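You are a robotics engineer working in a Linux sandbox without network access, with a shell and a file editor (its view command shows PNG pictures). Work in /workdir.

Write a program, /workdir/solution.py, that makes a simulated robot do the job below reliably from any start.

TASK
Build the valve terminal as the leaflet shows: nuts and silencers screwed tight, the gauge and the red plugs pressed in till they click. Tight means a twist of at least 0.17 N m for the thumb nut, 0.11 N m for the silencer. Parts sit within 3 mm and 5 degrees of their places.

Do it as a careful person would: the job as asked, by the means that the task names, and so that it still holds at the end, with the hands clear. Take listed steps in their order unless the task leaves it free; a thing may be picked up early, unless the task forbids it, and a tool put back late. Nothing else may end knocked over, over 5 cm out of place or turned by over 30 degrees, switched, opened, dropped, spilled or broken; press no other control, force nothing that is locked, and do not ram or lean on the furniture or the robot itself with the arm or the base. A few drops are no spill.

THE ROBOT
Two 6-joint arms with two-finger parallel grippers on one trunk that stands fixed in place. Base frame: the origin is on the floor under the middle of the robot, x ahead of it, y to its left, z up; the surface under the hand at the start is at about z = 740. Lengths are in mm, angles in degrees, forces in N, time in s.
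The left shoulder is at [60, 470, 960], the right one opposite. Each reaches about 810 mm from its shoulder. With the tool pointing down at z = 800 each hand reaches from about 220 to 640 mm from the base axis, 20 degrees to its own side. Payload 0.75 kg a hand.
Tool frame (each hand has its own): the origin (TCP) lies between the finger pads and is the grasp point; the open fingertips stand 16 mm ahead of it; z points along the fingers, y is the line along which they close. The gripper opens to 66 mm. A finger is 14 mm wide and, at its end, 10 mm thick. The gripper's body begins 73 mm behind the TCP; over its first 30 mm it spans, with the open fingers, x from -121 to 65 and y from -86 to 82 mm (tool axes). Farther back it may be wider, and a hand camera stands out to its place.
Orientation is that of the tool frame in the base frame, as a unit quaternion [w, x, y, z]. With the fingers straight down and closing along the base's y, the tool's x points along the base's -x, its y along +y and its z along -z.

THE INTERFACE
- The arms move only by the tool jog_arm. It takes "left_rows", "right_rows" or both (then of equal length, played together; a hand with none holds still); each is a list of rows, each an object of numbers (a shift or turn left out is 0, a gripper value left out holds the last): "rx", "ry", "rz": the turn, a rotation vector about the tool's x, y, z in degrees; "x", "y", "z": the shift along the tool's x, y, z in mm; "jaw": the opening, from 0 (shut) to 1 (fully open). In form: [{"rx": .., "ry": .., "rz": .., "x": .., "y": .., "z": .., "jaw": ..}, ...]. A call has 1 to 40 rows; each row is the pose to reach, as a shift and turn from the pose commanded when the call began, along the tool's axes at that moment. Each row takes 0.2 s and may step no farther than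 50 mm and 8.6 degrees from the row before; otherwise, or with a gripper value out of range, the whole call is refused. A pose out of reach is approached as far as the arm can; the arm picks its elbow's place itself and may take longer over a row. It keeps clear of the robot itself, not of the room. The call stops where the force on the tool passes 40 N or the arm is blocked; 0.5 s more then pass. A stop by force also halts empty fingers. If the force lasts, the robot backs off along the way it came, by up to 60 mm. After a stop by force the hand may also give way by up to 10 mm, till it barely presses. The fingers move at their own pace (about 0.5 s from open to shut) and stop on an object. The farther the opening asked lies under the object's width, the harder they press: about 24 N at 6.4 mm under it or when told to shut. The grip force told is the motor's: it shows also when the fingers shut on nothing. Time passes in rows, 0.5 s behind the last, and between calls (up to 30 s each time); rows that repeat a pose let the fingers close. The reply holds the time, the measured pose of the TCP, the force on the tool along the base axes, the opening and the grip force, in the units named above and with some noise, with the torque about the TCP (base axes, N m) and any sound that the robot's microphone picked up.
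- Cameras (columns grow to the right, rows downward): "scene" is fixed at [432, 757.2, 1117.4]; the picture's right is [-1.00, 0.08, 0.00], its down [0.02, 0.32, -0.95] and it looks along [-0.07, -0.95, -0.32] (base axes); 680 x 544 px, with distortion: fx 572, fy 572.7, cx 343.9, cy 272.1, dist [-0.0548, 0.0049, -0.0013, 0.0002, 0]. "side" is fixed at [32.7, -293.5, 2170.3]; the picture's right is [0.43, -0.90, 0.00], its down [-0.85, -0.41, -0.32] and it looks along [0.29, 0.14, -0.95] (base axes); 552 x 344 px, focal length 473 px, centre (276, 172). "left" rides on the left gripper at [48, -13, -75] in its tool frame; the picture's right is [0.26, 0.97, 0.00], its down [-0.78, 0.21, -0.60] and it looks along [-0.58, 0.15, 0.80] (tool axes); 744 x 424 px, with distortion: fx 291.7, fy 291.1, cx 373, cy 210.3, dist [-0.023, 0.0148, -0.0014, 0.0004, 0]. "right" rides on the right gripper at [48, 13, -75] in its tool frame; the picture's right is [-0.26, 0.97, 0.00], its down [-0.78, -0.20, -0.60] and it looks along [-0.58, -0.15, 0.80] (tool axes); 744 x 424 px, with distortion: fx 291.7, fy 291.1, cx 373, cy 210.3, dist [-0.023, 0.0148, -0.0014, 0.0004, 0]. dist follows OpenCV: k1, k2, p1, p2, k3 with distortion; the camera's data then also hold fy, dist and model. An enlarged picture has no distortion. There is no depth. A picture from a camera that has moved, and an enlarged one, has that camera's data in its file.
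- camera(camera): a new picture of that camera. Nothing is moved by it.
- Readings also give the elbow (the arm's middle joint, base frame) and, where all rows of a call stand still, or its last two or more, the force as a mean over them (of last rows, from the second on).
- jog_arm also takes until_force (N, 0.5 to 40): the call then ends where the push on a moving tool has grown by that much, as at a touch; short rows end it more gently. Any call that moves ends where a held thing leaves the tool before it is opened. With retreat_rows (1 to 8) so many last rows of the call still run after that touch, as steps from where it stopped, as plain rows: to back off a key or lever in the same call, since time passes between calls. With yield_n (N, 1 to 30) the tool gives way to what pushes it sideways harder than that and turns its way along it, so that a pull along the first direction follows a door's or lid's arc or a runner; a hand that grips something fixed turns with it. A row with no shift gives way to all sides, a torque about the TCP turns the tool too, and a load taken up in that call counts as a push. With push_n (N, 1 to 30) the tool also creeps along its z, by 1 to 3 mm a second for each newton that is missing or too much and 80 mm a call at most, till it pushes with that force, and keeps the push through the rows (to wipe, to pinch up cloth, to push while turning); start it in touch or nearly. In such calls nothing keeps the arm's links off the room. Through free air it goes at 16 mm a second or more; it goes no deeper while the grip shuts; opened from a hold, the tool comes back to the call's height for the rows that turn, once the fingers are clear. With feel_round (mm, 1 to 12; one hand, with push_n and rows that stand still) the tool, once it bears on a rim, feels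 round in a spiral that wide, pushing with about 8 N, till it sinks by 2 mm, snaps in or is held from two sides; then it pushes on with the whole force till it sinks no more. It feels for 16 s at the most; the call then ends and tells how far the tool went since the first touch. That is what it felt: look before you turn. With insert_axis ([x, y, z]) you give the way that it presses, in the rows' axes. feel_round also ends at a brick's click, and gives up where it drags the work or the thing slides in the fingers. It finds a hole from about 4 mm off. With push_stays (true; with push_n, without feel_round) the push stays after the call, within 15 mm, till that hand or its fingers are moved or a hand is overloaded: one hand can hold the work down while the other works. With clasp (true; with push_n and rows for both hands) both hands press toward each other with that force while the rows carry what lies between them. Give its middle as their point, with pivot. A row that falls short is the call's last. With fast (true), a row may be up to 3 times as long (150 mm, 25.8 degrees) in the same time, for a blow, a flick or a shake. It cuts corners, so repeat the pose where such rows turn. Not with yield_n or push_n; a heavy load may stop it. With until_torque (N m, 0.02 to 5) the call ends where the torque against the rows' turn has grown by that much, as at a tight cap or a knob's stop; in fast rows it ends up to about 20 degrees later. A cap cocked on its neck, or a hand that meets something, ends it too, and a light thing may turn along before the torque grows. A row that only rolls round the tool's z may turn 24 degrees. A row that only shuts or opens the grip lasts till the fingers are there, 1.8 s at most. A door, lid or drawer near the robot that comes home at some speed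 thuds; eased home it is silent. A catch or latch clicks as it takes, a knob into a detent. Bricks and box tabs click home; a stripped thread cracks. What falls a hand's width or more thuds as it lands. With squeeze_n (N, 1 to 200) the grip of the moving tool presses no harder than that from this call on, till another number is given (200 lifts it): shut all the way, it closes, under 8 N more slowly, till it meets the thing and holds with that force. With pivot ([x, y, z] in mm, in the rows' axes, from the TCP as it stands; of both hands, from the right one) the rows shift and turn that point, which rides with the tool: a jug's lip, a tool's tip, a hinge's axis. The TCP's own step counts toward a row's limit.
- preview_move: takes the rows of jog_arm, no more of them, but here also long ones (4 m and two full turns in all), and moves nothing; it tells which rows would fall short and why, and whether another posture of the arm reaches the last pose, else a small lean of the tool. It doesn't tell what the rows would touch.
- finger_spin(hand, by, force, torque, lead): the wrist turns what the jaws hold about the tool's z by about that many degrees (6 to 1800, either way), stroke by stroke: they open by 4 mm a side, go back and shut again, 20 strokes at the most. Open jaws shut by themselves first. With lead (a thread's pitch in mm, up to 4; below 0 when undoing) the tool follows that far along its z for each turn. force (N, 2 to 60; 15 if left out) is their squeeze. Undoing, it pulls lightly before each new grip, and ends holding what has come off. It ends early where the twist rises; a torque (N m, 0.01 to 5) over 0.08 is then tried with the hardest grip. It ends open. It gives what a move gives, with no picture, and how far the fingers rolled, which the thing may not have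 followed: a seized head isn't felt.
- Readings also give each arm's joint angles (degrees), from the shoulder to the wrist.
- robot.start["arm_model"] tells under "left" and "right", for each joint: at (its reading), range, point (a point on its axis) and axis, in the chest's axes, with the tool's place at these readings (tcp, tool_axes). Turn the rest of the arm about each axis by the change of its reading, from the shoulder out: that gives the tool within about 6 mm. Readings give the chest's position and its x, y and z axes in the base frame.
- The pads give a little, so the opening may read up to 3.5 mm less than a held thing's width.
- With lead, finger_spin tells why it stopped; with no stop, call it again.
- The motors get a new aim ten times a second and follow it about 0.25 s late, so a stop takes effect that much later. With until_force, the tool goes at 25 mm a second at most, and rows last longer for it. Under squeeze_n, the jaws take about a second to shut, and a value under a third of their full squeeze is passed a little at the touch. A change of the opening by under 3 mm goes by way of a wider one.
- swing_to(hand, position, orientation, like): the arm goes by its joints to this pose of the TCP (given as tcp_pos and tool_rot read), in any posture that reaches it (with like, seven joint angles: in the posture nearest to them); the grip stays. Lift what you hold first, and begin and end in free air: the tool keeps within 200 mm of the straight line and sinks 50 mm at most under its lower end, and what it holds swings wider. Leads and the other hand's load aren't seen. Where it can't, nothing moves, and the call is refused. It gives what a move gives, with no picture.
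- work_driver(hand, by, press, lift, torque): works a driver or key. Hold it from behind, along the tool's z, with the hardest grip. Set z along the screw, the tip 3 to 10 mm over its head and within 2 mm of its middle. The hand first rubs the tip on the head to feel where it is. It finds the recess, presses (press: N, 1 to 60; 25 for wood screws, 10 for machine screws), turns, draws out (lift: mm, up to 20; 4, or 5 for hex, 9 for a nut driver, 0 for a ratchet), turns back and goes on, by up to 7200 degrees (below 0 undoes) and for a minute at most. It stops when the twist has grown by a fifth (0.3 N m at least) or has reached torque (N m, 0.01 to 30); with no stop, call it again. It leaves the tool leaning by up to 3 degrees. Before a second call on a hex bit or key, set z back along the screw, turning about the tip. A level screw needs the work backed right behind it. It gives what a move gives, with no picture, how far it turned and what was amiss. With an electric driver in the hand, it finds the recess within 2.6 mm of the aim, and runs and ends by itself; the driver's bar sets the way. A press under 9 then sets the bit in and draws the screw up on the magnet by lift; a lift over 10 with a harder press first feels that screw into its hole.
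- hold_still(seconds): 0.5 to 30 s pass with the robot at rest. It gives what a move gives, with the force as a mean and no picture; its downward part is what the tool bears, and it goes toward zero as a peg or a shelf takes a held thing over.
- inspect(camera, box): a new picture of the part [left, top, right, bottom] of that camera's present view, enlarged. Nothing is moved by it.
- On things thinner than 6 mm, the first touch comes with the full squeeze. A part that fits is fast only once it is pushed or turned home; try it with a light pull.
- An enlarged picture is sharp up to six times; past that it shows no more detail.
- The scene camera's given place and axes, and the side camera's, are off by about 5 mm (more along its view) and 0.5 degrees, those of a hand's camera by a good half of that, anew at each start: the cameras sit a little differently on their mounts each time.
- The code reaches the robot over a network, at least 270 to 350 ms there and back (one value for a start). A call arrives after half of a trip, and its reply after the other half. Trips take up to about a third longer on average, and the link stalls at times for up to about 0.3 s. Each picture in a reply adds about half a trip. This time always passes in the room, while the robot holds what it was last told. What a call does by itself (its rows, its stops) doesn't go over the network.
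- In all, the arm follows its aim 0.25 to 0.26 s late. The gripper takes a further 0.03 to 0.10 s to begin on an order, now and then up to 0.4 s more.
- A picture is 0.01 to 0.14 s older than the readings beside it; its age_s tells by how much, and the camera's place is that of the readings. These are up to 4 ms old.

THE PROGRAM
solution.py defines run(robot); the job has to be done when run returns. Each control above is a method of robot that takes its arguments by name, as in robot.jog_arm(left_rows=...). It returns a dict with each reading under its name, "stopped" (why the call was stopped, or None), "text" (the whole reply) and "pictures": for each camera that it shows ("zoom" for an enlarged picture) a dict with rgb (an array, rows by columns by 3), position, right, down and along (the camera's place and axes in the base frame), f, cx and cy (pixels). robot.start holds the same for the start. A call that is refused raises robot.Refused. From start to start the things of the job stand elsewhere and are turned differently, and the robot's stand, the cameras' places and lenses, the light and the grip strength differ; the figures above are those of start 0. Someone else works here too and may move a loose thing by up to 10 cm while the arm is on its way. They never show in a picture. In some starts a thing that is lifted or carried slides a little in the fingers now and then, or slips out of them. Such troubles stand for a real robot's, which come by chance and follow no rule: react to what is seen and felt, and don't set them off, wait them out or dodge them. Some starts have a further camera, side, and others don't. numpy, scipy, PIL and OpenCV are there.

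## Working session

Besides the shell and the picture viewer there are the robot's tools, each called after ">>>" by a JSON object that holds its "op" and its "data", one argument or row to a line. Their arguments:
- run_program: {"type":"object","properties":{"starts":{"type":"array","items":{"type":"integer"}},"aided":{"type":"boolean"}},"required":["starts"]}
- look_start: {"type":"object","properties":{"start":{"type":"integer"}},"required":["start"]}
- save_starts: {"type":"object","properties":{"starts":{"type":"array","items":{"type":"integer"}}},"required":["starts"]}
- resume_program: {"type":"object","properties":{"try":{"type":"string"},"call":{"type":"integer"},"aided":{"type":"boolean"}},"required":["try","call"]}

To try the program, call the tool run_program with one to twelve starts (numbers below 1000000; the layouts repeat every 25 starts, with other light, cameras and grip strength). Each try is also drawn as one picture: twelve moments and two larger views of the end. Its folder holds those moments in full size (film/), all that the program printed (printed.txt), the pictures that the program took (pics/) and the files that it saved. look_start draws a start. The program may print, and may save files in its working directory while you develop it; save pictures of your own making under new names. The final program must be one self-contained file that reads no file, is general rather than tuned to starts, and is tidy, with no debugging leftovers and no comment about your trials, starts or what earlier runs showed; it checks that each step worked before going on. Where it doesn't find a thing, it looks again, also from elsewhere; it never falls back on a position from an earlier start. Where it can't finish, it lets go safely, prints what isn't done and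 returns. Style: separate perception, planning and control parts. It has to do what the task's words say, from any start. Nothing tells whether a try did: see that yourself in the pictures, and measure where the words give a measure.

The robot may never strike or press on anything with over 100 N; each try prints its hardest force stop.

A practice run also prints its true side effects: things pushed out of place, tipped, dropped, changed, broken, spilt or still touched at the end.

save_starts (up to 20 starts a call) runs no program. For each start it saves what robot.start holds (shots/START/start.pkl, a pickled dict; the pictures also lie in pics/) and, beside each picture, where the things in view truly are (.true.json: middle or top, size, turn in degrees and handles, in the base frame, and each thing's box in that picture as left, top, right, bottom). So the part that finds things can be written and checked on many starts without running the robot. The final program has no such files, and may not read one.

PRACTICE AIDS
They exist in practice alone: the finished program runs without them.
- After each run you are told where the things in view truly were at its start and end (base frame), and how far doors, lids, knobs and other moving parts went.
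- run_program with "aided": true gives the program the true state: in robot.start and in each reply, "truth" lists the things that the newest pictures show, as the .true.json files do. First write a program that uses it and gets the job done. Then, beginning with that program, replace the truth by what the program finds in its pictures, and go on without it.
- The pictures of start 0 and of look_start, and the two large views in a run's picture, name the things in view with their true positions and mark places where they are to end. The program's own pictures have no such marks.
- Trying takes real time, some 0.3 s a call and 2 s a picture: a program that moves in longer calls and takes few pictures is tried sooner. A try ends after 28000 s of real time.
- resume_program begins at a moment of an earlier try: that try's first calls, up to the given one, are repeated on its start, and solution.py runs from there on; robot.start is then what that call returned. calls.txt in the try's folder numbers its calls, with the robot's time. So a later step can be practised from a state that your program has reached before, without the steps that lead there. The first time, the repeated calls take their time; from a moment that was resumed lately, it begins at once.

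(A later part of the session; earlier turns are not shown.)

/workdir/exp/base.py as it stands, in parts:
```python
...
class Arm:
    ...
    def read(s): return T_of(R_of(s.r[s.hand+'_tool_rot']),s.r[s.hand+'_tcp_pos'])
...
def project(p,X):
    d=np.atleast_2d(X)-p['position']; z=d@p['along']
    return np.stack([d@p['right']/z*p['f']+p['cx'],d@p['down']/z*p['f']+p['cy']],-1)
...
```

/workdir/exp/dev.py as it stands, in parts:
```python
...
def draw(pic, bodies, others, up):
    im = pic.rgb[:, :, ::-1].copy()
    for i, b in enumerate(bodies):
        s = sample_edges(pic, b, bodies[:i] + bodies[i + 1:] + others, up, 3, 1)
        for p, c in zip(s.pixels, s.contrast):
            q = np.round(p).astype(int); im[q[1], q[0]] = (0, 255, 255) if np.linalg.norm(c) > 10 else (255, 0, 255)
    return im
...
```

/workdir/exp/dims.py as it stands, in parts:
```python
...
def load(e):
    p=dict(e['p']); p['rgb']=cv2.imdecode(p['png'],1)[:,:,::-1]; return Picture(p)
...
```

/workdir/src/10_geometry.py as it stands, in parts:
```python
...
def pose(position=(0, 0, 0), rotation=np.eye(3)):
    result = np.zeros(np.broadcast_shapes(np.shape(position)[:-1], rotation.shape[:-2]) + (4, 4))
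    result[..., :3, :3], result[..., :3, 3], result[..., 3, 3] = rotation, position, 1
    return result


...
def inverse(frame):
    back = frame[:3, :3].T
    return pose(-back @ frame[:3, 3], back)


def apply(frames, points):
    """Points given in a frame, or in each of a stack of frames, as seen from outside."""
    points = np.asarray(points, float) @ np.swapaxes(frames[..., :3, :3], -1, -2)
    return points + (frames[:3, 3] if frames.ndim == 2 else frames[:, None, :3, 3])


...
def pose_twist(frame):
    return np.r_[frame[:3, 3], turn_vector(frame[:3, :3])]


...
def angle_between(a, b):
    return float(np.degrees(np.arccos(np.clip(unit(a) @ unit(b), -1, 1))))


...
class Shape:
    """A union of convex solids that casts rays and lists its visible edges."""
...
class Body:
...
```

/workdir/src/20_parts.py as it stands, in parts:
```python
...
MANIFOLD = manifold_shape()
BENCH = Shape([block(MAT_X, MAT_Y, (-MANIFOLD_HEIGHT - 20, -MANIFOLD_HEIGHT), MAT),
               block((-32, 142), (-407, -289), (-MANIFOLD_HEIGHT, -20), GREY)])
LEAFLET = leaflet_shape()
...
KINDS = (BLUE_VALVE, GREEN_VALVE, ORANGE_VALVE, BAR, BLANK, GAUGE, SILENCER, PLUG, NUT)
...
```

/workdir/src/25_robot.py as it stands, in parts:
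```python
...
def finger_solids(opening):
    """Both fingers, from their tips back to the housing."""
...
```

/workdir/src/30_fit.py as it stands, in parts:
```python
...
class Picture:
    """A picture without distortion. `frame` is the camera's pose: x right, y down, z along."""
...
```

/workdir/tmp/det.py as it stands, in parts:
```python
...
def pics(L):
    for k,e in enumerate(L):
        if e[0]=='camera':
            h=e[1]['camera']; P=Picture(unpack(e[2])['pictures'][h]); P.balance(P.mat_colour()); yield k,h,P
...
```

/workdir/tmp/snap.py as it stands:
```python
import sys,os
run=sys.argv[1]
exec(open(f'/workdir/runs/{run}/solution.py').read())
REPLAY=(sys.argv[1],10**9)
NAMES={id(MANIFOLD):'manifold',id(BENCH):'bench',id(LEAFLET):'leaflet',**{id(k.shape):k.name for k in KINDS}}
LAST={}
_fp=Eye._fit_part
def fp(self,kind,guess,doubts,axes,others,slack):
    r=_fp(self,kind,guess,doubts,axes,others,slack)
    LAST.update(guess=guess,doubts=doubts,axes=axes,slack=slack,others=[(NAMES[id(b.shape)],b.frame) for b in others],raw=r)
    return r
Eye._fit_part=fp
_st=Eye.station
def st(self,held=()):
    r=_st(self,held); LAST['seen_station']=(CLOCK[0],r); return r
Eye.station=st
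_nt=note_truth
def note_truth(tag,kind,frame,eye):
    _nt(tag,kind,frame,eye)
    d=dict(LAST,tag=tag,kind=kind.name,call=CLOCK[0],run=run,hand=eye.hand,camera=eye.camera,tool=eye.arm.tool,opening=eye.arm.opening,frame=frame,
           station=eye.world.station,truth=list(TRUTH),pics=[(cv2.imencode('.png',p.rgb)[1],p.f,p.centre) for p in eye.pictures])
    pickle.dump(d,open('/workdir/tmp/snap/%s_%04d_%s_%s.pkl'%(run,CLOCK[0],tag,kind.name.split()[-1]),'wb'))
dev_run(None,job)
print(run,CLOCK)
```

```bash
cd /workdir; cat > tmp/cnt.py <<'EOF'
import re,glob,sys
for f in sorted(glob.glob('/workdir/runs/%s*/notes.txt'%sys.argv[1])):
    print(f.split('/')[-2]); cnt={}; pend=0; ev=[]
    for l in open(f):
        m=re.match(r'\[(\d+) (\d+)\] (.*)',l)
        if not m: continue
        t=m[3]; w=t.replace('[',' ').replace(']',' ').split()
        if t.startswith('first stroke'): ev.append(('f',float(w[2])))
        elif w[0]=='spin': ev.append(('s',float(w[3]),w[4]=='True',float(w[6])))
        elif w[0]=='wrench':
            a=re.match(r'wrench \[(.*?)\] (\S+) (\S+)',t); ev.append(('w',float(a[3]),' '.join(x.lstrip('0') for x in a[1].split())))
        elif w[0]=='check' and ev:
            name=' '.join(w[2:7]).replace('thumb ','').replace('on the ','').replace('in the ','').split(' stud')[0].split(' exh')[0]
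            out=[]
            for e in ev:
                if e[0]=='f': cnt[name]=(6 if 'nut' in name else 4.5)
                cnt[name]=cnt.get(name,6)-e[1]/360
                if e[0]=='s' and e[2]: out.append('R%.2f(%.2f)'%(cnt[name],e[3]))
                if e[0]=='w': out.append('W[%s]'%e[2])
            if ev[0][0]!='f' or len(ev)>1: print('  ',m[1],name,' '.join(out)[:190],'-> %.2f'%cnt[name])
            ev=[]
EOF
python3 tmp/cnt.py 025
```

```text
025_start50
   614 nut left  -> 0.43
   640 nut left R-0.09(0.10) R-0.16(0.12) R-0.18(0.15) R-0.18(0.19) R-0.19(0.17) -> -0.19
   710 nut right R0.12(-0.02) W[.16 .27 .2 .22] -> 0.05
   734 nut left R-0.20(0.13) W[.33 .25 .28] -> -0.25
   760 nut left R-0.27(0.14) R-0.28(0.26) R-0.29(0.12) R-0.30(0.04) R-0.31(0.18) -> -0.31
   786 nut left R-0.32(0.15) R-0.33(0.05) R-0.34(0.19) R-0.34(0.07) R-0.36(0.03) -> -0.36
   812 nut right R-0.25(-0.01) W[.13 .19 .37 .26] -> -0.31
   835 nut left R-0.37(0.16) W[.12 .22 .25 .24] -> -0.44
   861 nut left R-0.44(0.13) R-0.46(0.16) R-0.46(0.17) R-0.47(0.17) R-0.48(0.05) -> -0.48
   888 nut left R-0.50(0.25) R-0.51(0.15) R-0.52(0.12) R-0.53(0.21) R-0.57(0.16) -> -0.57
   909 nut left R-0.59(0.13) R-0.61(0.06) -> -0.61
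   935 nut left R-0.65(0.14) R-0.65(0.16) R-0.66(0.16) R-0.67(0.18) R-0.91(0.00) -> -0.91
   961 nut left R-0.93(0.12) R-0.94(0.19) R-0.94(0.17) R-0.95(0.16) R-0.96(0.19) -> -0.96
   987 nut left R-0.98(0.08) R-0.99(0.22) R-0.99(0.12) R-1.01(0.08) R-1.04(0.10) -> -1.04
   1013 nut right R-0.60(0.09) W[.16 .32 .42 .5] -> -0.66
   1037 nut left R-1.05(0.18) W[.28 .4 .16 .18 .12] -> -1.13
025_start51
   804 nut left  -> 0.43
   872 nut right R0.06(-0.03) W[.31 .29 .25] -> 0.02
   896 nut left R-0.15(0.12) W[.3 .37 .28] -> -0.20
   921 nut right R-0.29(-0.04) W[.16 .19 .22 .34] -> -0.35
   1070 silencer far R0.49(-0.00) W[.07 .1 .12 .25 .22] -> 0.41
   1169 silencer near R0.50(0.03) W[.1 .15 .12 .22 .24] -> 0.42
025_start52
025_start54
   592 nut left  -> 0.31
   650 nut right R-0.12(0.01) W[.18 .23 .27 .28] -> -0.19
   675 nut left R-0.30(0.14) W[.06 .18 .18 .28 .32] -> -0.38
   700 nut right R-0.21(-0.06) W[.19 .17 .23 .24] -> -0.27
   843 silencer far R0.43(0.08) W[.21 .21 .16] -> 0.38
   936 silencer near R0.28(-0.03) W[.05 .03 .04 .17 .13] -> 0.20
025_start56
   656 nut left R-0.05(0.01) R-0.07(0.08) R-0.09(0.25) R-0.11(0.14) R-0.13(0.10) -> -0.13
   723 nut right R0.06(0.14) W[.39 .45 .35] -> 0.01
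   748 nut left R-0.13(-0.01) W[.4 .21 .14 .18 .45] -> -0.21
   772 nut right R-0.25(0.01) W[.19 .25 .29] -> -0.30
   916 silencer far R0.49(-0.04) W[.2 .13 .19] -> 0.44
   1041 silencer near R0.48(0.00) W[.19 .26 .22] -> 0.43
025_start58
025_start60
   802 nut left  -> 0.27
   866 nut right R-0.21(-0.05) W[.15 .18 .19 .21 .29] -> -0.29
   891 nut left R-0.09(0.01) W[.2 .22 .22] -> -0.14
   917 nut right R-0.29(-0.05) W[.27 .3 .09 .15 .37] -> -0.37
   1063 silencer far R0.43(-0.05) W[.18 .08 .13 .29] -> 0.37
   1188 silencer near R0.45(-0.07) W[.28 .19 .21] -> 0.41
025_start61
   716 nut left R-0.08(-0.00) R-0.12(0.10) R-0.14(-0.01) R-0.15(0.00) R-0.15(-0.01) -> -0.15
   741 nut left R-0.17(0.11) R-0.18(0.10) R-0.19(0.10) R-0.35(0.29) -> -0.35
   764 nut left R-0.36(0.14) R-0.38(0.25) R-0.70(-0.02) -> -0.70
   789 nut left R-0.71(0.14) R-0.73(0.07) R-0.74(0.08) R-0.80(0.07) R-0.81(0.13) -> -0.81
   814 nut left R-0.82(0.00) R-0.83(0.13) R-0.84(0.12) R-1.01(-0.09) -> -1.01
   839 nut left R-1.02(0.14) R-1.04(0.04) R-1.04(0.08) R-1.05(0.01) R-1.05(0.12) -> -1.05
   863 nut left R-1.07(0.12) R-1.08(0.14) R-1.10(0.08) R-1.14(0.12) R-1.15(0.01) -> -1.15
   887 nut left R-1.17(0.10) R-1.18(0.13) R-1.20(0.12) R-1.26(0.12) R-1.27(0.11) -> -1.27
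   956 nut right R0.03(0.05) W[.22 .23 .18 .2] -> -0.04
   982 nut left R-1.28(0.08) W[.31 .23 .13 .07 .11] -> -1.36
025_start62
   708 nut left  -> 1.99
   735 nut left  -> 1.10
   773 nut left R0.13(0.12) R0.10(0.11) R0.09(0.11) R0.08(0.16) R0.07(0.22) -> 0.07
   840 nut right R5.26(0.09) W[.03 .02 .06 .1 .08] R5.02(0.07) W[.08 .14 .18 .11 .1] R4.87(0.17) W[.12 .17 .09 .09 .14] R4.77(0.13) W[.16 .2 .19 .11 .19] -> 4.69
   864 nut left R0.07(0.13) W[.29 .14 .31 .46] -> 0.00
   889 nut right R4.68(0.06) W[.16 .16 .2 .2 .2] -> 4.59
   913 nut right R4.58(0.07) W[.11 .14 .23 .22 .18] -> 4.49
025_start63
   995 nut left  -> -0.28
025_start65
   706 nut left  -> 0.37
   741 nut left R-0.67(0.13) R-0.72(0.13) R-0.74(0.15) R-0.75(0.15) R-0.75(0.26) -> -0.75
   766 nut left R-0.76(0.06) R-0.77(0.16) R-0.79(0.21) R-0.81(0.07) R-0.81(-0.03) -> -0.81
   809 nut right R5.57(0.07) W[.12 .13 .12 .05 .09] R5.46(0.01) W[.16 .14 .13 .1 .1] R5.23(0.08) W[.12 .12 .15 .16 .11] -> 5.15
   833 nut left R-0.82(0.16) W[.3 .35 .42] -> -0.87
   875 nut right R5.13(0.02) W[.08 .09 .09 .1 .12] R4.72(0.05) W[.18 .15 .15 .18 .14] R4.59(0.10) W[.14 .12 .11 .14 .13] -> 4.51
   915 nut right R4.37(0.06) W[.17 .15 .15 .18 .19] R4.26(0.12) W[.17 .17 .18 .18 .18] R4.15(0.12) W[.2 .16 .19 .16 .2] -> 4.07
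   937 nut right R4.04(0.24) W[.23 .24 .24] -> 4.00
025_start66
   637 nut left R-0.07(0.03) R-0.08(0.10) R-0.16(0.07) R-0.16(0.08) R-0.17(0.11) -> -0.17
   707 nut right R0.07(0.08) W[.25 .42 .34] -> 0.03
   731 nut left R-0.18(0.15) W[.37 .3 .2] -> -0.23
   757 nut right R-0.29(0.05) W[.36 .39 .26] -> -0.34
   780 nut left R-0.24(0.05) W[.41 .3 .22] -> -0.29
   805 nut right R-0.59(-0.00) W[.1 .24 .23 .36] -> -0.65
   973 silencer far R0.41(0.04) W[.16 .22 .15] -> 0.36
   1131 silencer near R0.53(-0.03) W[.03 .13 .13 .16] -> 0.47
```

```bash
cd /workdir
sleep 420; grep function tmp/snap1.log tmp/snap2.log; ls tmp/snap | wc -l
```

```text
tmp/snap1.log:<function run at 0x7f01f20b5ee0> [830, 1564.4]
tmp/snap1.log:<function run at 0x7f4eaf8a1ee0> [948, 1689.0]
tmp/snap1.log:<function run at 0x7f92ce49dee0> [1525, 2989.7]
tmp/snap2.log:<function run at 0x7f5852549ee0> [1442, 2658.7]
tmp/snap2.log:<function run at 0x7f355c851ee0> [1376, 2597.6]
tmp/snap2.log:<function run at 0x7f518c2cdee0> [1038, 1874.0]
581
```

```bash
cd /workdir; cat src/35*
```

```text
# ======================================================================================
# Perception: finding loose things in wide pictures
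# ======================================================================================

PALETTE = np.array([MAT, ALUMINIUM, GREY, DARK, BLACK, WHITE, BLUE, GREEN, ORANGE, RED, BRASS, OLIVE, BRONZE], float)
SHADES = np.array([(0.62, 1.45), (0.25, 1.3), (0.28, 1.3), (0.25, 1.7), (0.2, 2.0), (0.4, 1.2)] + 7 * [(0.33, 1.3)])
WORST_MISFIT = 90
UNKNOWN = -1


def palette_indices(colours):
    return np.linalg.norm(np.asarray(colours, float)[..., None, :] - PALETTE, axis=-1).argmin(-1)


def colour_misfits(rgb):
    """How badly each colour of the palette explains each pixel, in any shade that the light may give it."""
    rgb = cv2.GaussianBlur(rgb.astype(np.float32), (0, 0), 0.6)
    power = np.sum(rgb ** 2, 2)
    misfits = []
    for colour, shades in zip(PALETTE.astype(np.float32), SHADES.astype(np.float32)):
        along, strength = rgb @ colour, colour @ colour
        shade = np.clip(along / strength, *shades)
        doubt = 3 + 0.017 * np.sqrt(power) + 0.17 * shade * max(0, np.linalg.norm(colour - colour.mean()) - 20)
        misfits.append(np.clip(10 * (power - 2 * shade * along + shade ** 2 * strength) / doubt ** 2, 0, WORST_MISFIT))
    return np.array(misfits).astype(np.uint8)


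class View:
    """A wide picture, with what each pixel should show of the things that are known so far."""

    def __init__(self, picture, camera):
        self.picture, self.camera, self.eye = picture, camera, camera[:3, 3]
        self.misfits = colour_misfits(picture.rgb)
        self.depth = np.full(picture.rgb.shape[:2], np.inf, np.float32)
        self.expected = np.full(picture.rgb.shape[:2], UNKNOWN, np.int8)
        self._background = None

    def add(self, body, colours_known=True):
        seen = Body(body.shape, inverse(self.camera) @ body.frame)
        corners, size = apply(seen.frame, body.shape.corners), self.picture.size
        outline = self.picture.project(corners) if corners[:, 2].min() > 1 else np.array([0 * size, size])
        (left, top), (right, bottom) = (np.clip([outline.min(0), outline.max(0) + 2], 0, size) // 2).astype(int)
        if right <= left or bottom <= top or corners[:, 2].max() < 1:
            return
        hits = cast_rays([seen], self.picture.rays(2 * grid(range(top, bottom), range(left, right))[:, ::-1] + 0.5))
        colours = palette_indices(body.shape.colours)[hits.solid] if colours_known else np.full(len(hits.solid), UNKNOWN)
        depth, colours = (values.reshape(bottom - top, -1).repeat(2, 0).repeat(2, 1) for values in (hits.depth, colours))
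        window = np.s_[2 * top:2 * bottom, 2 * left:2 * right]
        nearer = depth < self.depth[window]
        self.depth[window][nearer], self.expected[window][nearer] = depth[nearer], colours[nearer]
        self._background = None

    @property
    def background(self):
        """How badly the known things explain each pixel; below zero where nothing can be told."""
        if self._background is None:
            self._background = np.full(self.expected.shape, WORST_MISFIT, np.int16)
            for index in np.unique(self.expected):
                reach = 11 if index == UNKNOWN else 5
                near = cv2.dilate((self.expected == index).astype(np.uint8), np.ones((reach, reach), np.uint8)) > 0
                self._background[near] = np.minimum(self._background[near],
                                                    -1 if index == UNKNOWN else self.misfits[index][near])
            self._background[[0, -1]] = self._background[:, [0, -1]] = -1
        return self._background

    def _look_up(self, points, shifts):
        """The pixel of each point at each shift, as a flat index, and whether it shows."""
        rotation, picture = self.camera[:3, :3], self.picture
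        x, y, z = (((points - self.eye) @ rotation).T[:, None].astype(np.float32)
                   + (shifts @ rotation).T[..., None].astype(np.float32))
        scale = np.float32(picture.f) / np.maximum(z, 1)
        u, v = (np.clip(values * scale + np.float32(centre + 0.5), 0, size - 1).astype(np.int32)
                for values, centre, size in zip((x, y), picture.centre, picture.size))
        pixel = v * picture.size[0] + u
        return pixel, (z < self.depth.take(pixel) + 6) & (self.background.take(pixel) >= 0)

    def shows(self, points):
        return self._look_up(points, np.zeros((1, 3)))[1][0]

    def evidence(self, points, colours, shifts):
        """For each shift: how much better points of these colours would explain the picture, and how many show."""
        pixel, shown = self._look_up(points, shifts)
        gain = self.background.take(pixel) - self.misfits.take(pixel + colours * self.depth.size)
        return np.sum(gain * shown, -1) / WORST_MISFIT, shown.sum(-1)

    def blobs(self, shape):
        """Directions from the eye toward the patches in this shape's colour that nothing known explains."""
        mask = self.misfits[palette_indices(shape.colours[0])] < 0.35 * WORST_MISFIT
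        mask &= self.background > 0.6 * WORST_MISFIT
        _, _, stats, middles = cv2.connectedComponentsWithStats(mask.astype(np.uint8))
        u, v = middles[1:].round().astype(int).T
        area = stats[1:, 4] * (np.minimum(self.depth[v, u], 600) / self.picture.f) ** 2
        chosen = (area > 45) & (area < 2500 + 8 * shape.radius ** 2) & (stats[1:, 4] > 14)
        return self.picture.rays(middles[1:][chosen]) @ self.camera[:3, :3].T


@functools.cache
def surface_points(shape, direction, step):
    """Points of the shape that show along a direction, `step` mm apart across it, and their colours."""
    along = unit(np.array(direction))
    across = turn_between(Z, along)[:, :2].T
    reach = 1.1 * np.abs((shape.corners - shape.middle) @ across.T).max(0)
    rays = 400 * along + grid(span(reach[0], step), span(reach[1], step)) @ across
    eye = shape.middle - 400 * along
    depth, solid, _ = shape.cast(eye, rays)
    hit = solid >= 0
    return eye + rays[hit] * depth[hit, None], palette_indices(shape.colours)[solid[hit]]


@dataclass
class Match:
    """A pose of a thing; `score` is the area (mm²) of the pictures that it explains, `quality` the share."""
    frame: np.ndarray
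    score: float
    quality: float


def best_match(views, shape, frames, shifts, step):
    """The best of these poses of the shape, each tried at all of the level shifts."""
    best = Match(frames[0], -np.inf, 0.0)
    for frame in frames:
        gain, shown, whole = np.zeros(len(shifts)), np.zeros(len(shifts)), 1
        for view in views:
            direction = np.round(5 * unit(shape.middle - (view.eye - frame[:3, 3]) @ frame[:3, :3]))
            points, colours = surface_points(shape, tuple(direction), step)
            more = view.evidence(apply(frame, points), colours, shifts)
            gain, shown, whole = gain + more[0], shown + more[1], max(whole, len(points))
        index = gain.argmax()
        if gain[index] * step ** 2 > best.score:
            best = Match(moved(frame, shifts[index]), gain[index] * step ** 2, gain[index] / max(shown[index], whole))
    return best


def refined(views, shape, match, yaws, reach, step):
    """The best pose near a match."""
    middle = apply(match.frame, shape.middle)
    frames = [pose(middle) @ yawed(yaw) @ moved(match.frame, -middle) for yaw in yaws]
    return best_match(views, shape, frames, grid(span(reach, reach / 3), span(reach, reach / 3), [0]), step)


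def clearest(views, point, count):
    """The views that show the most round this point, from the nearest."""
    around = point + grid(span(16, 8), span(16, 8), [0])
    merits = np.array([view.shows(around).mean() ** 2 / np.linalg.norm(point - view.eye) for view in views])
    return [views[index] for index in np.argsort(-merits)[:count] if merits[index] > 0]


def match_at_blob(views, kind, eye, ray, level):
    """The pose at rest on that level in which a part of this kind best explains a patch of its colour."""
    shape, matches = kind.shape, []
    views = clearest(views, eye + ray * (level + 15 - eye[2]) / ray[2], 3)
    turn_step, step = (6, 3.0) if kind is BAR else (20, max(1.8, shape.radius / 11))
    for rest in kind.rests():
        upright = kind.is_round and abs(rest[2, 2]) > 0.9
        frames = [yawed(yaw) @ rest for yaw in ([0] if upright else range(0, 180 if kind is BAR else 360, turn_step))]
        keys = [apply(frame, shape.centres[0]) for frame in frames]
        frames = [moved(frame, eye + ray * (level + key[2] - eye[2]) / ray[2] - key) for frame, key in zip(frames, keys)]
        match = best_match(views, shape, frames, grid(span(8, 4), span(8, 4), [0]), step)
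        for scale in (1.0, 0.5):
            if kind is BAR:
                match = best_match(views, shape, [match.frame], np.outer(span(90, 5), match.frame[:3, 1]), step)
            match = refined(views, shape, match, [0] if upright else scale * span(turn_step / 2, turn_step / 4),
                            5 * scale, step)
        matches.append(match)
        if match.quality > (0.72 if kind.is_round else 0.5):
            break
    return max(matches, key=lambda match: match.score * (1.2 if match is matches[0] else 1))


def find_parts(views, kind, count, levels_under):
    """Poses of at most `count` parts of this kind, which then count as known in the views.

    `levels_under(eye, ray)` gives the heights of the faces on which a thing seen that way may rest."""
    blobs = [(view.eye, ray) for view in views for ray in view.blobs(kind.shape) if ray[2] < -0.1]
    blobs.sort(key=lambda blob: unit(blob[1])[2])
    matches, tried = [], []
    for eye, ray in blobs:
        if sum(match.quality > 0.55 for match in matches) >= 2 * count:
            break
        if any(np.linalg.norm(np.cross(unit(ray), point - eye)) < reach for point, reach in tried):
            continue
        for level in levels_under(eye, ray):
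            match = match_at_blob(views, kind, eye, ray, level)
            tried.append((eye + ray * (level + 15 - eye[2]) / ray[2], 8))
            if match.quality > 0.3:
                matches.append(match)
            if match.quality > 0.5:
                tried.append((apply(match.frame, kind.shape.centres[0]), kind.shape.radii[0] * 0.8))
    found = []
    while matches and len(found) < count:
        match = matches.pop(int(np.argmax([match.score * match.quality for match in matches])))
        middle = apply(match.frame, kind.shape.middle)
        again = best_match(clearest(views, middle, 5), kind.shape, [match.frame], np.zeros((1, 3)), 2.0)
        note('match', kind.name, middle, match.frame[2, :3], heading(match.frame[:, 0]), match.score, match.quality, again.quality)
        if again.quality > 0.3:
            found.append(match.frame)
            for view in views:
                view.add(Body(kind.shape, match.frame))
    return found


def find_leaflet(views, station):
    """The leaflet's pose; it stands somewhere behind the manifold and faces the robot."""
    behind = station @ pose((370, -60, -MANIFOLD_HEIGHT))
    match = best_match(views, LEAFLET, [behind @ yawed(yaw) for yaw in span(36, 9)],
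                       grid(span(140, 20), span(300, 30), [0]), 25)
    for scale in (1.0, 0.5, 0.2):
        match = refined(views, LEAFLET, match, scale * span(6, 2), 24 * scale, 12)
    note('leaflet', match.frame[:3, 3], heading(match.frame[:, 0]), match.quality)
    return match.frame if match.quality > 0.15 else None
```

```bash
cd /workdir; cat > tmp/sn.py <<'EOF'
import glob,pickle,sys
exec(''.join(open(f).read() for f in sorted(glob.glob('/workdir/src/[1-4]*.py'))+['/workdir/exp/dev.py']))
def shapes(): return {'manifold':MANIFOLD,'bench':BENCH,'leaflet':LEAFLET,**{k.name:k.shape for k in KINDS}}
def snap(f):
    d=pickle.load(open(f,'rb')); pics=[]
    for png,ff,c in d['pics']:
        p=Picture.__new__(Picture); p.rgb=cv2.imdecode(png,1); p.f=ff; p.centre=c; p.size=np.array(p.rgb.shape[1::-1]); p._blurred={}; pics.append(p)
    d['pictures']=pics; d['K']=next(k for k in KINDS if k.name==d['kind']); S=shapes()
    d['bodies']=[Body(S[n],fr) for n,fr in d['others']]; d['name']=f.split('/')[-1][9:-4]
    return d
def files(pat): return sorted(glob.glob('/workdir/tmp/snap/*'+pat+'*'))
def others_cam(d):
    back=inverse(d['camera'])
    return [Body(b.shape,back@b.frame) for b in d['bodies']+[Body(Shape(finger_solids(d['opening'])),d['tool'])]]
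def overlay(d,frame,k=-1,shape=None):
    back=inverse(d['camera'])
    return draw(d['pictures'][k],[Body(shape or d['K'].shape,back@frame)],others_cam(d),back[:3,2])
def montage(ims,out,cols=3,w=558,labels=None):
    ims=[cv2.resize(im,(w,int(w*424/744)),interpolation=cv2.INTER_AREA) for im in ims]
    for im,l in zip(ims,labels or []): cv2.putText(im,l,(4,16),0,0.5,(0,255,255),1)
    while len(ims)%cols: ims.append(0*ims[0])
    cv2.imwrite(out,np.vstack([np.hstack(ims[i:i+cols]) for i in range(0,len(ims),cols)]))
EOF
cat > tmp/a1.py <<'EOF'
exec(open('/workdir/tmp/sn.py').read())
fs=[f for f in files('held_bar')]
print([f.split('/')[-1][9:16] for f in fs])
ds=[snap(f) for f in fs if any(t in f for t in ('52_0563','52_0620','58_0'))][:6]
montage([overlay(d,d['frame']) for d in ds],'tmp/o.png',2,744,[d['name']+' %d'%len(d['pictures']) for d in ds])
EOF
OMP_NUM_THREADS=1 ./py tmp/a1.py
```

```text
[' run at', ' run at', ' run at', ' run at', ' run at', ' run at', ' run at', ' run at', ' run at', ' run at', ' run at', ' run at', ' run at', ' run at', ' run at', ' run at', ' run at', ' run at', ' run at', ' run at', ' run at', ' run at', ' run at', ' run at', ' run at', ' run at', ' run at', ' run at', ' run at', ' run at', ' run at', ' run at', ' run at', ' run at', ' run at', ' run at', ' run at', ' run at', ' run at', ' run at', ' run at', ' run at', ' run at', ' run at', ' run at', ' run at', ' run at', ' run at', ' run at', ' run at', ' run at', ' run at', ' run at', ' run at', ' run at', ' run at', ' run at', ' run at', ' run at', ' run at', ' run at', ' run at', ' run at', ' run at', ' run at', ' run at', ' run at', ' run at', ' run at', ' run at']Traceback (most recent call last):
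  File "/workdir/tmp/a1.py", line 5, in <module>
    montage([overlay(d,d['frame']) for d in ds],'tmp/o.png',2,744,[d['name']+' %d'%len(d['pictures']) for d in ds])
    ~~~~~~~^^^^^^^^^^^^^^^^^^^^^^^^^^^^^^^^^^^^^^^^^^^^^^^^^^^^^^^^^^^^^^^^^^^^^^^^^^^^^^^^^^^^^^^^^^^^^^^^^^^^^^^^
  File "<string>", line 22, in montage
    return _nx.concatenate(arrs, 0, dtype=dtype, casting=casting)
           ~~~~~~~~~~~~~~~^^^^^^^^^^^^^^^^^^^^^^^^^^^^^^^^^^^^^^^
ValueError: need at least one array to concatenate
```

View /workdir/tmp/o.png

```text
The path /workdir/tmp/o.png does not exist. Please provide a valid path.
```

```bash
cd /workdir; sed -i 's/^run=sys.argv\[1\]/RUN=run=sys.argv[1]/; s/run=run,hand/run=RUN,hand/; s/%(run,CLOCK/%(RUN,CLOCK/; s/print(run,CLOCK)/print(RUN,CLOCK)/' tmp/snap.py; while pgrep -f tmp/snap.py >/dev/null; do sleep 10; done; grep -h -E "function|025_" tmp/snap1.log tmp/snap2.log
```

```text
Still running in the background as job /tmp/bash_jobs.1000/13458e7a2b48 (pid 2185).
```

```bash
cd /workdir; pgrep -af tmp/snap.py; grep -h -E "function|025_" tmp/snap1.log tmp/snap2.log
```

```text
<function run at 0x7f01f20b5ee0> [830, 1564.4]
<function run at 0x7f4eaf8a1ee0> [948, 1689.0]
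<function run at 0x7f92ce49dee0> [1525, 2989.7]
<function run at 0x7f42c79e9ee0> [1434, 2764.4]
025_start61 [983, 1818.3]
<function run at 0x7f5852549ee0> [1442, 2658.7]
<function run at 0x7f355c851ee0> [1376, 2597.6]
<function run at 0x7f518c2cdee0> [1038, 1874.0]
<function run at 0x7f6e33029ee0> [914, 1685.3]
025_start65 [938, 1718.6]
025_start66 [1308, 2423.1]
```

```bash
cd /workdir/tmp/snap; python3 - <<'EOF'
import os,glob
m={'7f01f20b5ee0':52,'7f4eaf8a1ee0':58,'7f92ce49dee0':60,'7f42c79e9ee0':54,'7f5852549ee0':51,'7f355c851ee0':56,'7f518c2cdee0':50,'7f6e33029ee0':62}
for f in glob.glob('<function*'):
    a=f.split('0x')[1][:12]; os.rename(f,'025_start%d'%m[a]+f.split('>')[1])
EOF
ls | wc -l; cd /workdir; echo "def run(): pass" >> tmp/sn.py; OMP_NUM_THREADS=1 ./py tmp/a1.py
```

```text
1029
['50_0451', '50_0454', '51_0438', '51_0441', '51_0454', '51_0469', '51_0482', '51_0497', '51_0512', '51_0527', '51_0599', '51_0601', '52_0511', '52_0515', '52_0559', '52_0563', '52_0572', '52_0586', '52_0597', '52_0611', '52_0620', '52_0636', '52_0737', '52_0740', '52_0749', '52_0765', '52_0780', '52_0792', '52_0805', '52_0819', '54_0399', '54_0403', '54_0427', '54_0430', '56_0414', '56_0419', '56_0444', '56_0448', '58_0411', '58_0413', '58_0428', '58_0442', '58_0455', '58_0466', '58_0478', '58_0492', '58_0563', '58_0567', '58_0580', '58_0592', '58_0604', '58_0615', '58_0628', '58_0642', '58_0713', '58_0716', '58_0725', '58_0737', '58_0748', '58_0760', '58_0770', '58_0785', '58_0857', '58_0861', '58_0873', '58_0885', '58_0897', '58_0909', '58_0922', '58_0935', '60_0578', '60_0582', '60_0608', '60_0610', '61_0347', '61_0350', '61_0362', '61_0374', '61_0387', '61_0400', '61_0413', '61_0429', '61_0504', '61_0506', '62_0484', '62_0489', '62_0516', '62_0520', '62_0545', '62_0547',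 '62_0559', '63_0501', '63_0506', '63_0532', '63_0536', '65_0389', '65_0393', '65_0417', '65_0421', '65_0435', '66_0418', '66_0422']
```

View /workdir/tmp/o.png

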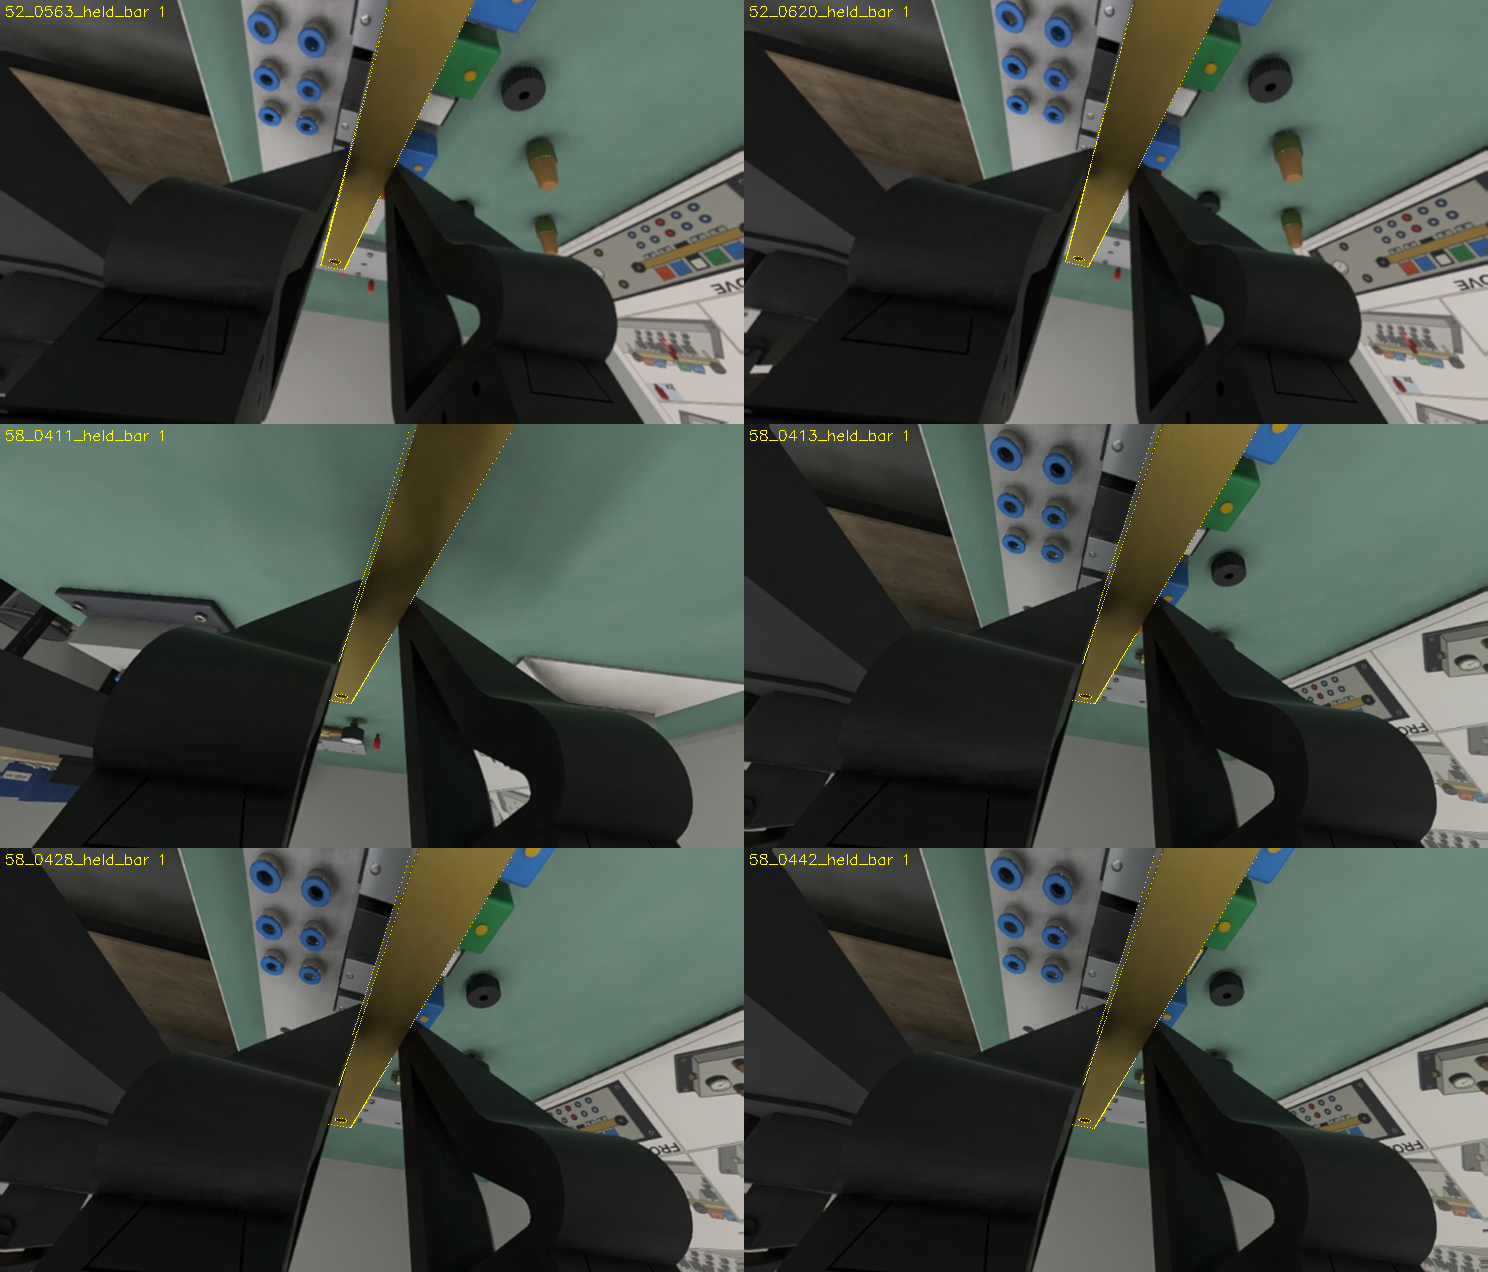

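```bash
cd /workdir; cat >> tmp/sn.py <<'EOF'
TN={'clamp bar':'clamp bar','thumb nut':'thumb nut','silencer':'silencer','red plug':'blanking plug','gauge':'pressure gauge','blanking block':'blanking block'}
def true_station(d):
    p=d['station'][:3,3]; return pose((min((374,424),key=lambda v:abs(v-p[0])),min((-38,-88),key=lambda v:abs(v-p[1])),776))
def truth_of(d,frame):
    m=apply(frame,d['K'].shape.middle); it=[t for t in d['truth'] if t['name']==TN.get(d['kind'],'solenoid valve')]
    return min(it,key=lambda t:np.linalg.norm(m-t['centre'])) if it else None
def rel_err(d,frame,seen=True):
    """believed - true middle, relative to the station"""
    st=d['station']
    if seen and d.get('seen_station') and d['seen_station'][0]==d['call'] and d['seen_station'][1] is not None: st=d['seen_station'][1]
    t=truth_of(d,frame)
    if t is None: return np.full(3,np.nan)
    return apply(inverse(st)@frame,d['K'].shape.middle)-apply(inverse(true_station(d)),t['centre'])
def at_station(d): return d.get('seen_station') and d['seen_station'][0]==d['call']
EOF
cat > tmp/a2.py <<'EOF'
exec(open('/workdir/tmp/sn.py').read())
last=None
for f in files('_bar'):
    d=snap(f)
    if d['frame'] is None: continue
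    if d['tag']=='loose': acc=np.zeros(3); n=0; print(); print(d['name'][:7],d['hand'][0],'loose',end=' ')
    if d['tag']=='held':
        tw=pose_twist(inverse(d['guess'])@d['frame']); n+=1
        if n==1: print('slant %d'%angle_between(d['tool'][:3,2],-Z),end=' ')
        sh=(d['frame'][:3,3]-d['guess'][:3,3])@d['tool'][:3,:3]; acc=acc+sh
        if at_station(d) and n<4:
            e=rel_err(d,d['frame']); e0=e-d['tool'][:3,:3]@acc
            print('| e',e.round(1),'nofit',e0.round(1),end=' ')
EOF
OMP_NUM_THREADS=1 ./py tmp/a2.py | sed 's/  */ /g'
```

```text
50_0440 r loose slant 22 | e [ 1.1 0.2 -2.5] nofit [ 0.7 0.1 -0.8] 
51_0427 l loose slant 22 | e [ 0.7 4.2 -1.7] nofit [-0.5 3.9 0.3] | e [ 0.6 4.1 -2.4] nofit [-0.7 4.1 -0.4] 
51_0588 l loose slant 14 | e [ 0.4 -1.4 -1.4] nofit [-0.4 -1.1 -0.9] 
52_0497 l loose slant 55 
52_0547 l loose slant 22 | e [ 0.6 -1.4 -1. ] nofit [-0.6 -0.6 0.2] | e [ 1.1 -1.7 -0.9] nofit [-0.1 -0.5 0.4] 
52_0696 l loose 
52_0725 l loose slant 14 | e [ 0. -1.9 -0.4] nofit [-1. -1.5 0.2] | e [ 0.4 -2.7 -1.4] nofit [-0.7 -1.9 -0.6] 
54_0386 l loose slant 45 
54_0415 l loose slant 14 | e [ 0.1 0.4 -1.2] nofit [-0.9 0.5 -1. ] 
56_0403 r loose slant 37 
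56_0432 r loose slant 7 | e [ 0.4 1.1 -1.3] nofit [-0.3 1. 1.5] 
58_0400 l loose slant 22 | e [ 0.6 -2.4 -0.9] nofit [-0.6 -2.6 -0.9] | e [-0.1 -2. -0.4] nofit [-1.3 -2.2 -0.6] 
58_0550 l loose slant 22 | e [ 0. -2.5 -0.7] nofit [-1.2 -2.7 -0.1] | e [ 0.2 -3.6 -1.2] nofit [-1.1 -3.8 -0.6] 
58_0701 l loose slant 22 | e [ 0.4 -4.1 -0.8] nofit [-0.9 -4.6 -1.2] | e [ 0.3 -3.7 -1.2] nofit [-1. -4.3 -1.5] 
58_0845 l loose slant 23 | e [ 0.7 -3.7 -0.9] nofit [-0.5 -3.8 -1.2] | e [ 0.5 -3.8 -0.6] nofit [-0.7 -3.9 -0.9] 
60_0567 r loose slant 37 
60_0595 r loose slant 7 | e [ 0.3 -1.4 -2.2] nofit [-0.8 -1.4 0.6] 
61_0335 r loose slant 29 | e [-0. -2.8 -1.8] nofit [ 0.3 -4.6 0.4] | e [-0.1 -2.7 -2.2] nofit [ 0.1 -4.4 -0.1] 
61_0491 r loose slant 7 | e [ 0.4 -0.4 -2. ] nofit [ 0.1 -0.6 0.5] 
62_0472 l loose slant 37 
62_0504 r loose slant 22 
62_0533 r loose slant 0 | e [ 0.3 1.2 -1.7] nofit [ 0.2 1. -0.5] | e [ 0.4 0.9 -2. ] nofit [ 0.2 0.8 -0.9] 
63_0488 r loose slant 38 
63_0519 r loose slant 0 | e [ 0.1 -0.1 -1.8] nofit [ 0.2 -0.6 -0.4] 
65_0378 l loose slant 37 
65_0405 l loose slant 22 | e [ 0.5 1.4 -0.1] nofit [ 1.1 1.7 -0.3] | e [ 0.6 0.3 -0.2] nofit [ 1.2 0.6 -0.6] 
66_0406 l loose slant 15 | e [ 0.9 -0.2 -0.3] nofit [0.2 1.2 1.2] 
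```

```bash
cd /workdir; cat > tmp/a3.py <<'EOF'
exec(open('/workdir/tmp/sn.py').read())
pats=sys.argv[1].split(','); ds=[]
for p in pats:
    p,_,n=p.partition(':'); fs=files(p); n=int(n or 1)
    ds+=[snap(fs[i]) for i in np.unique(np.linspace(0,len(fs)-1,n).astype(int))]
ims=[];labs=[]
for d in ds:
    fr=d['frame'] if d['frame'] is not None else d['guess']
    im=overlay(d,fr); c=d['pictures'][-1].project(apply(inverse(d['camera'])@fr,d['K'].shape.middle)); x=int(np.clip(c[0]-212,0,320))
    ims.append(im[:,x:x+424].copy()); cv2.putText(ims[-1],d['name'][:7]+' '+str(rel_err(d,fr).round(1))+(' NONE' if d['frame'] is None else ''),(4,16),0,0.5,(0,255,255),1)
while len(ims)%4: ims.append(0*ims[0])
cv2.imwrite('tmp/o.png',np.vstack([np.hstack(ims[i:i+4]) for i in range(0,len(ims),4)]))
EOF
OMP_NUM_THREADS=1 ./py tmp/a3.py seat_plug:4,held_plug:8
```

```text
(no output)
```

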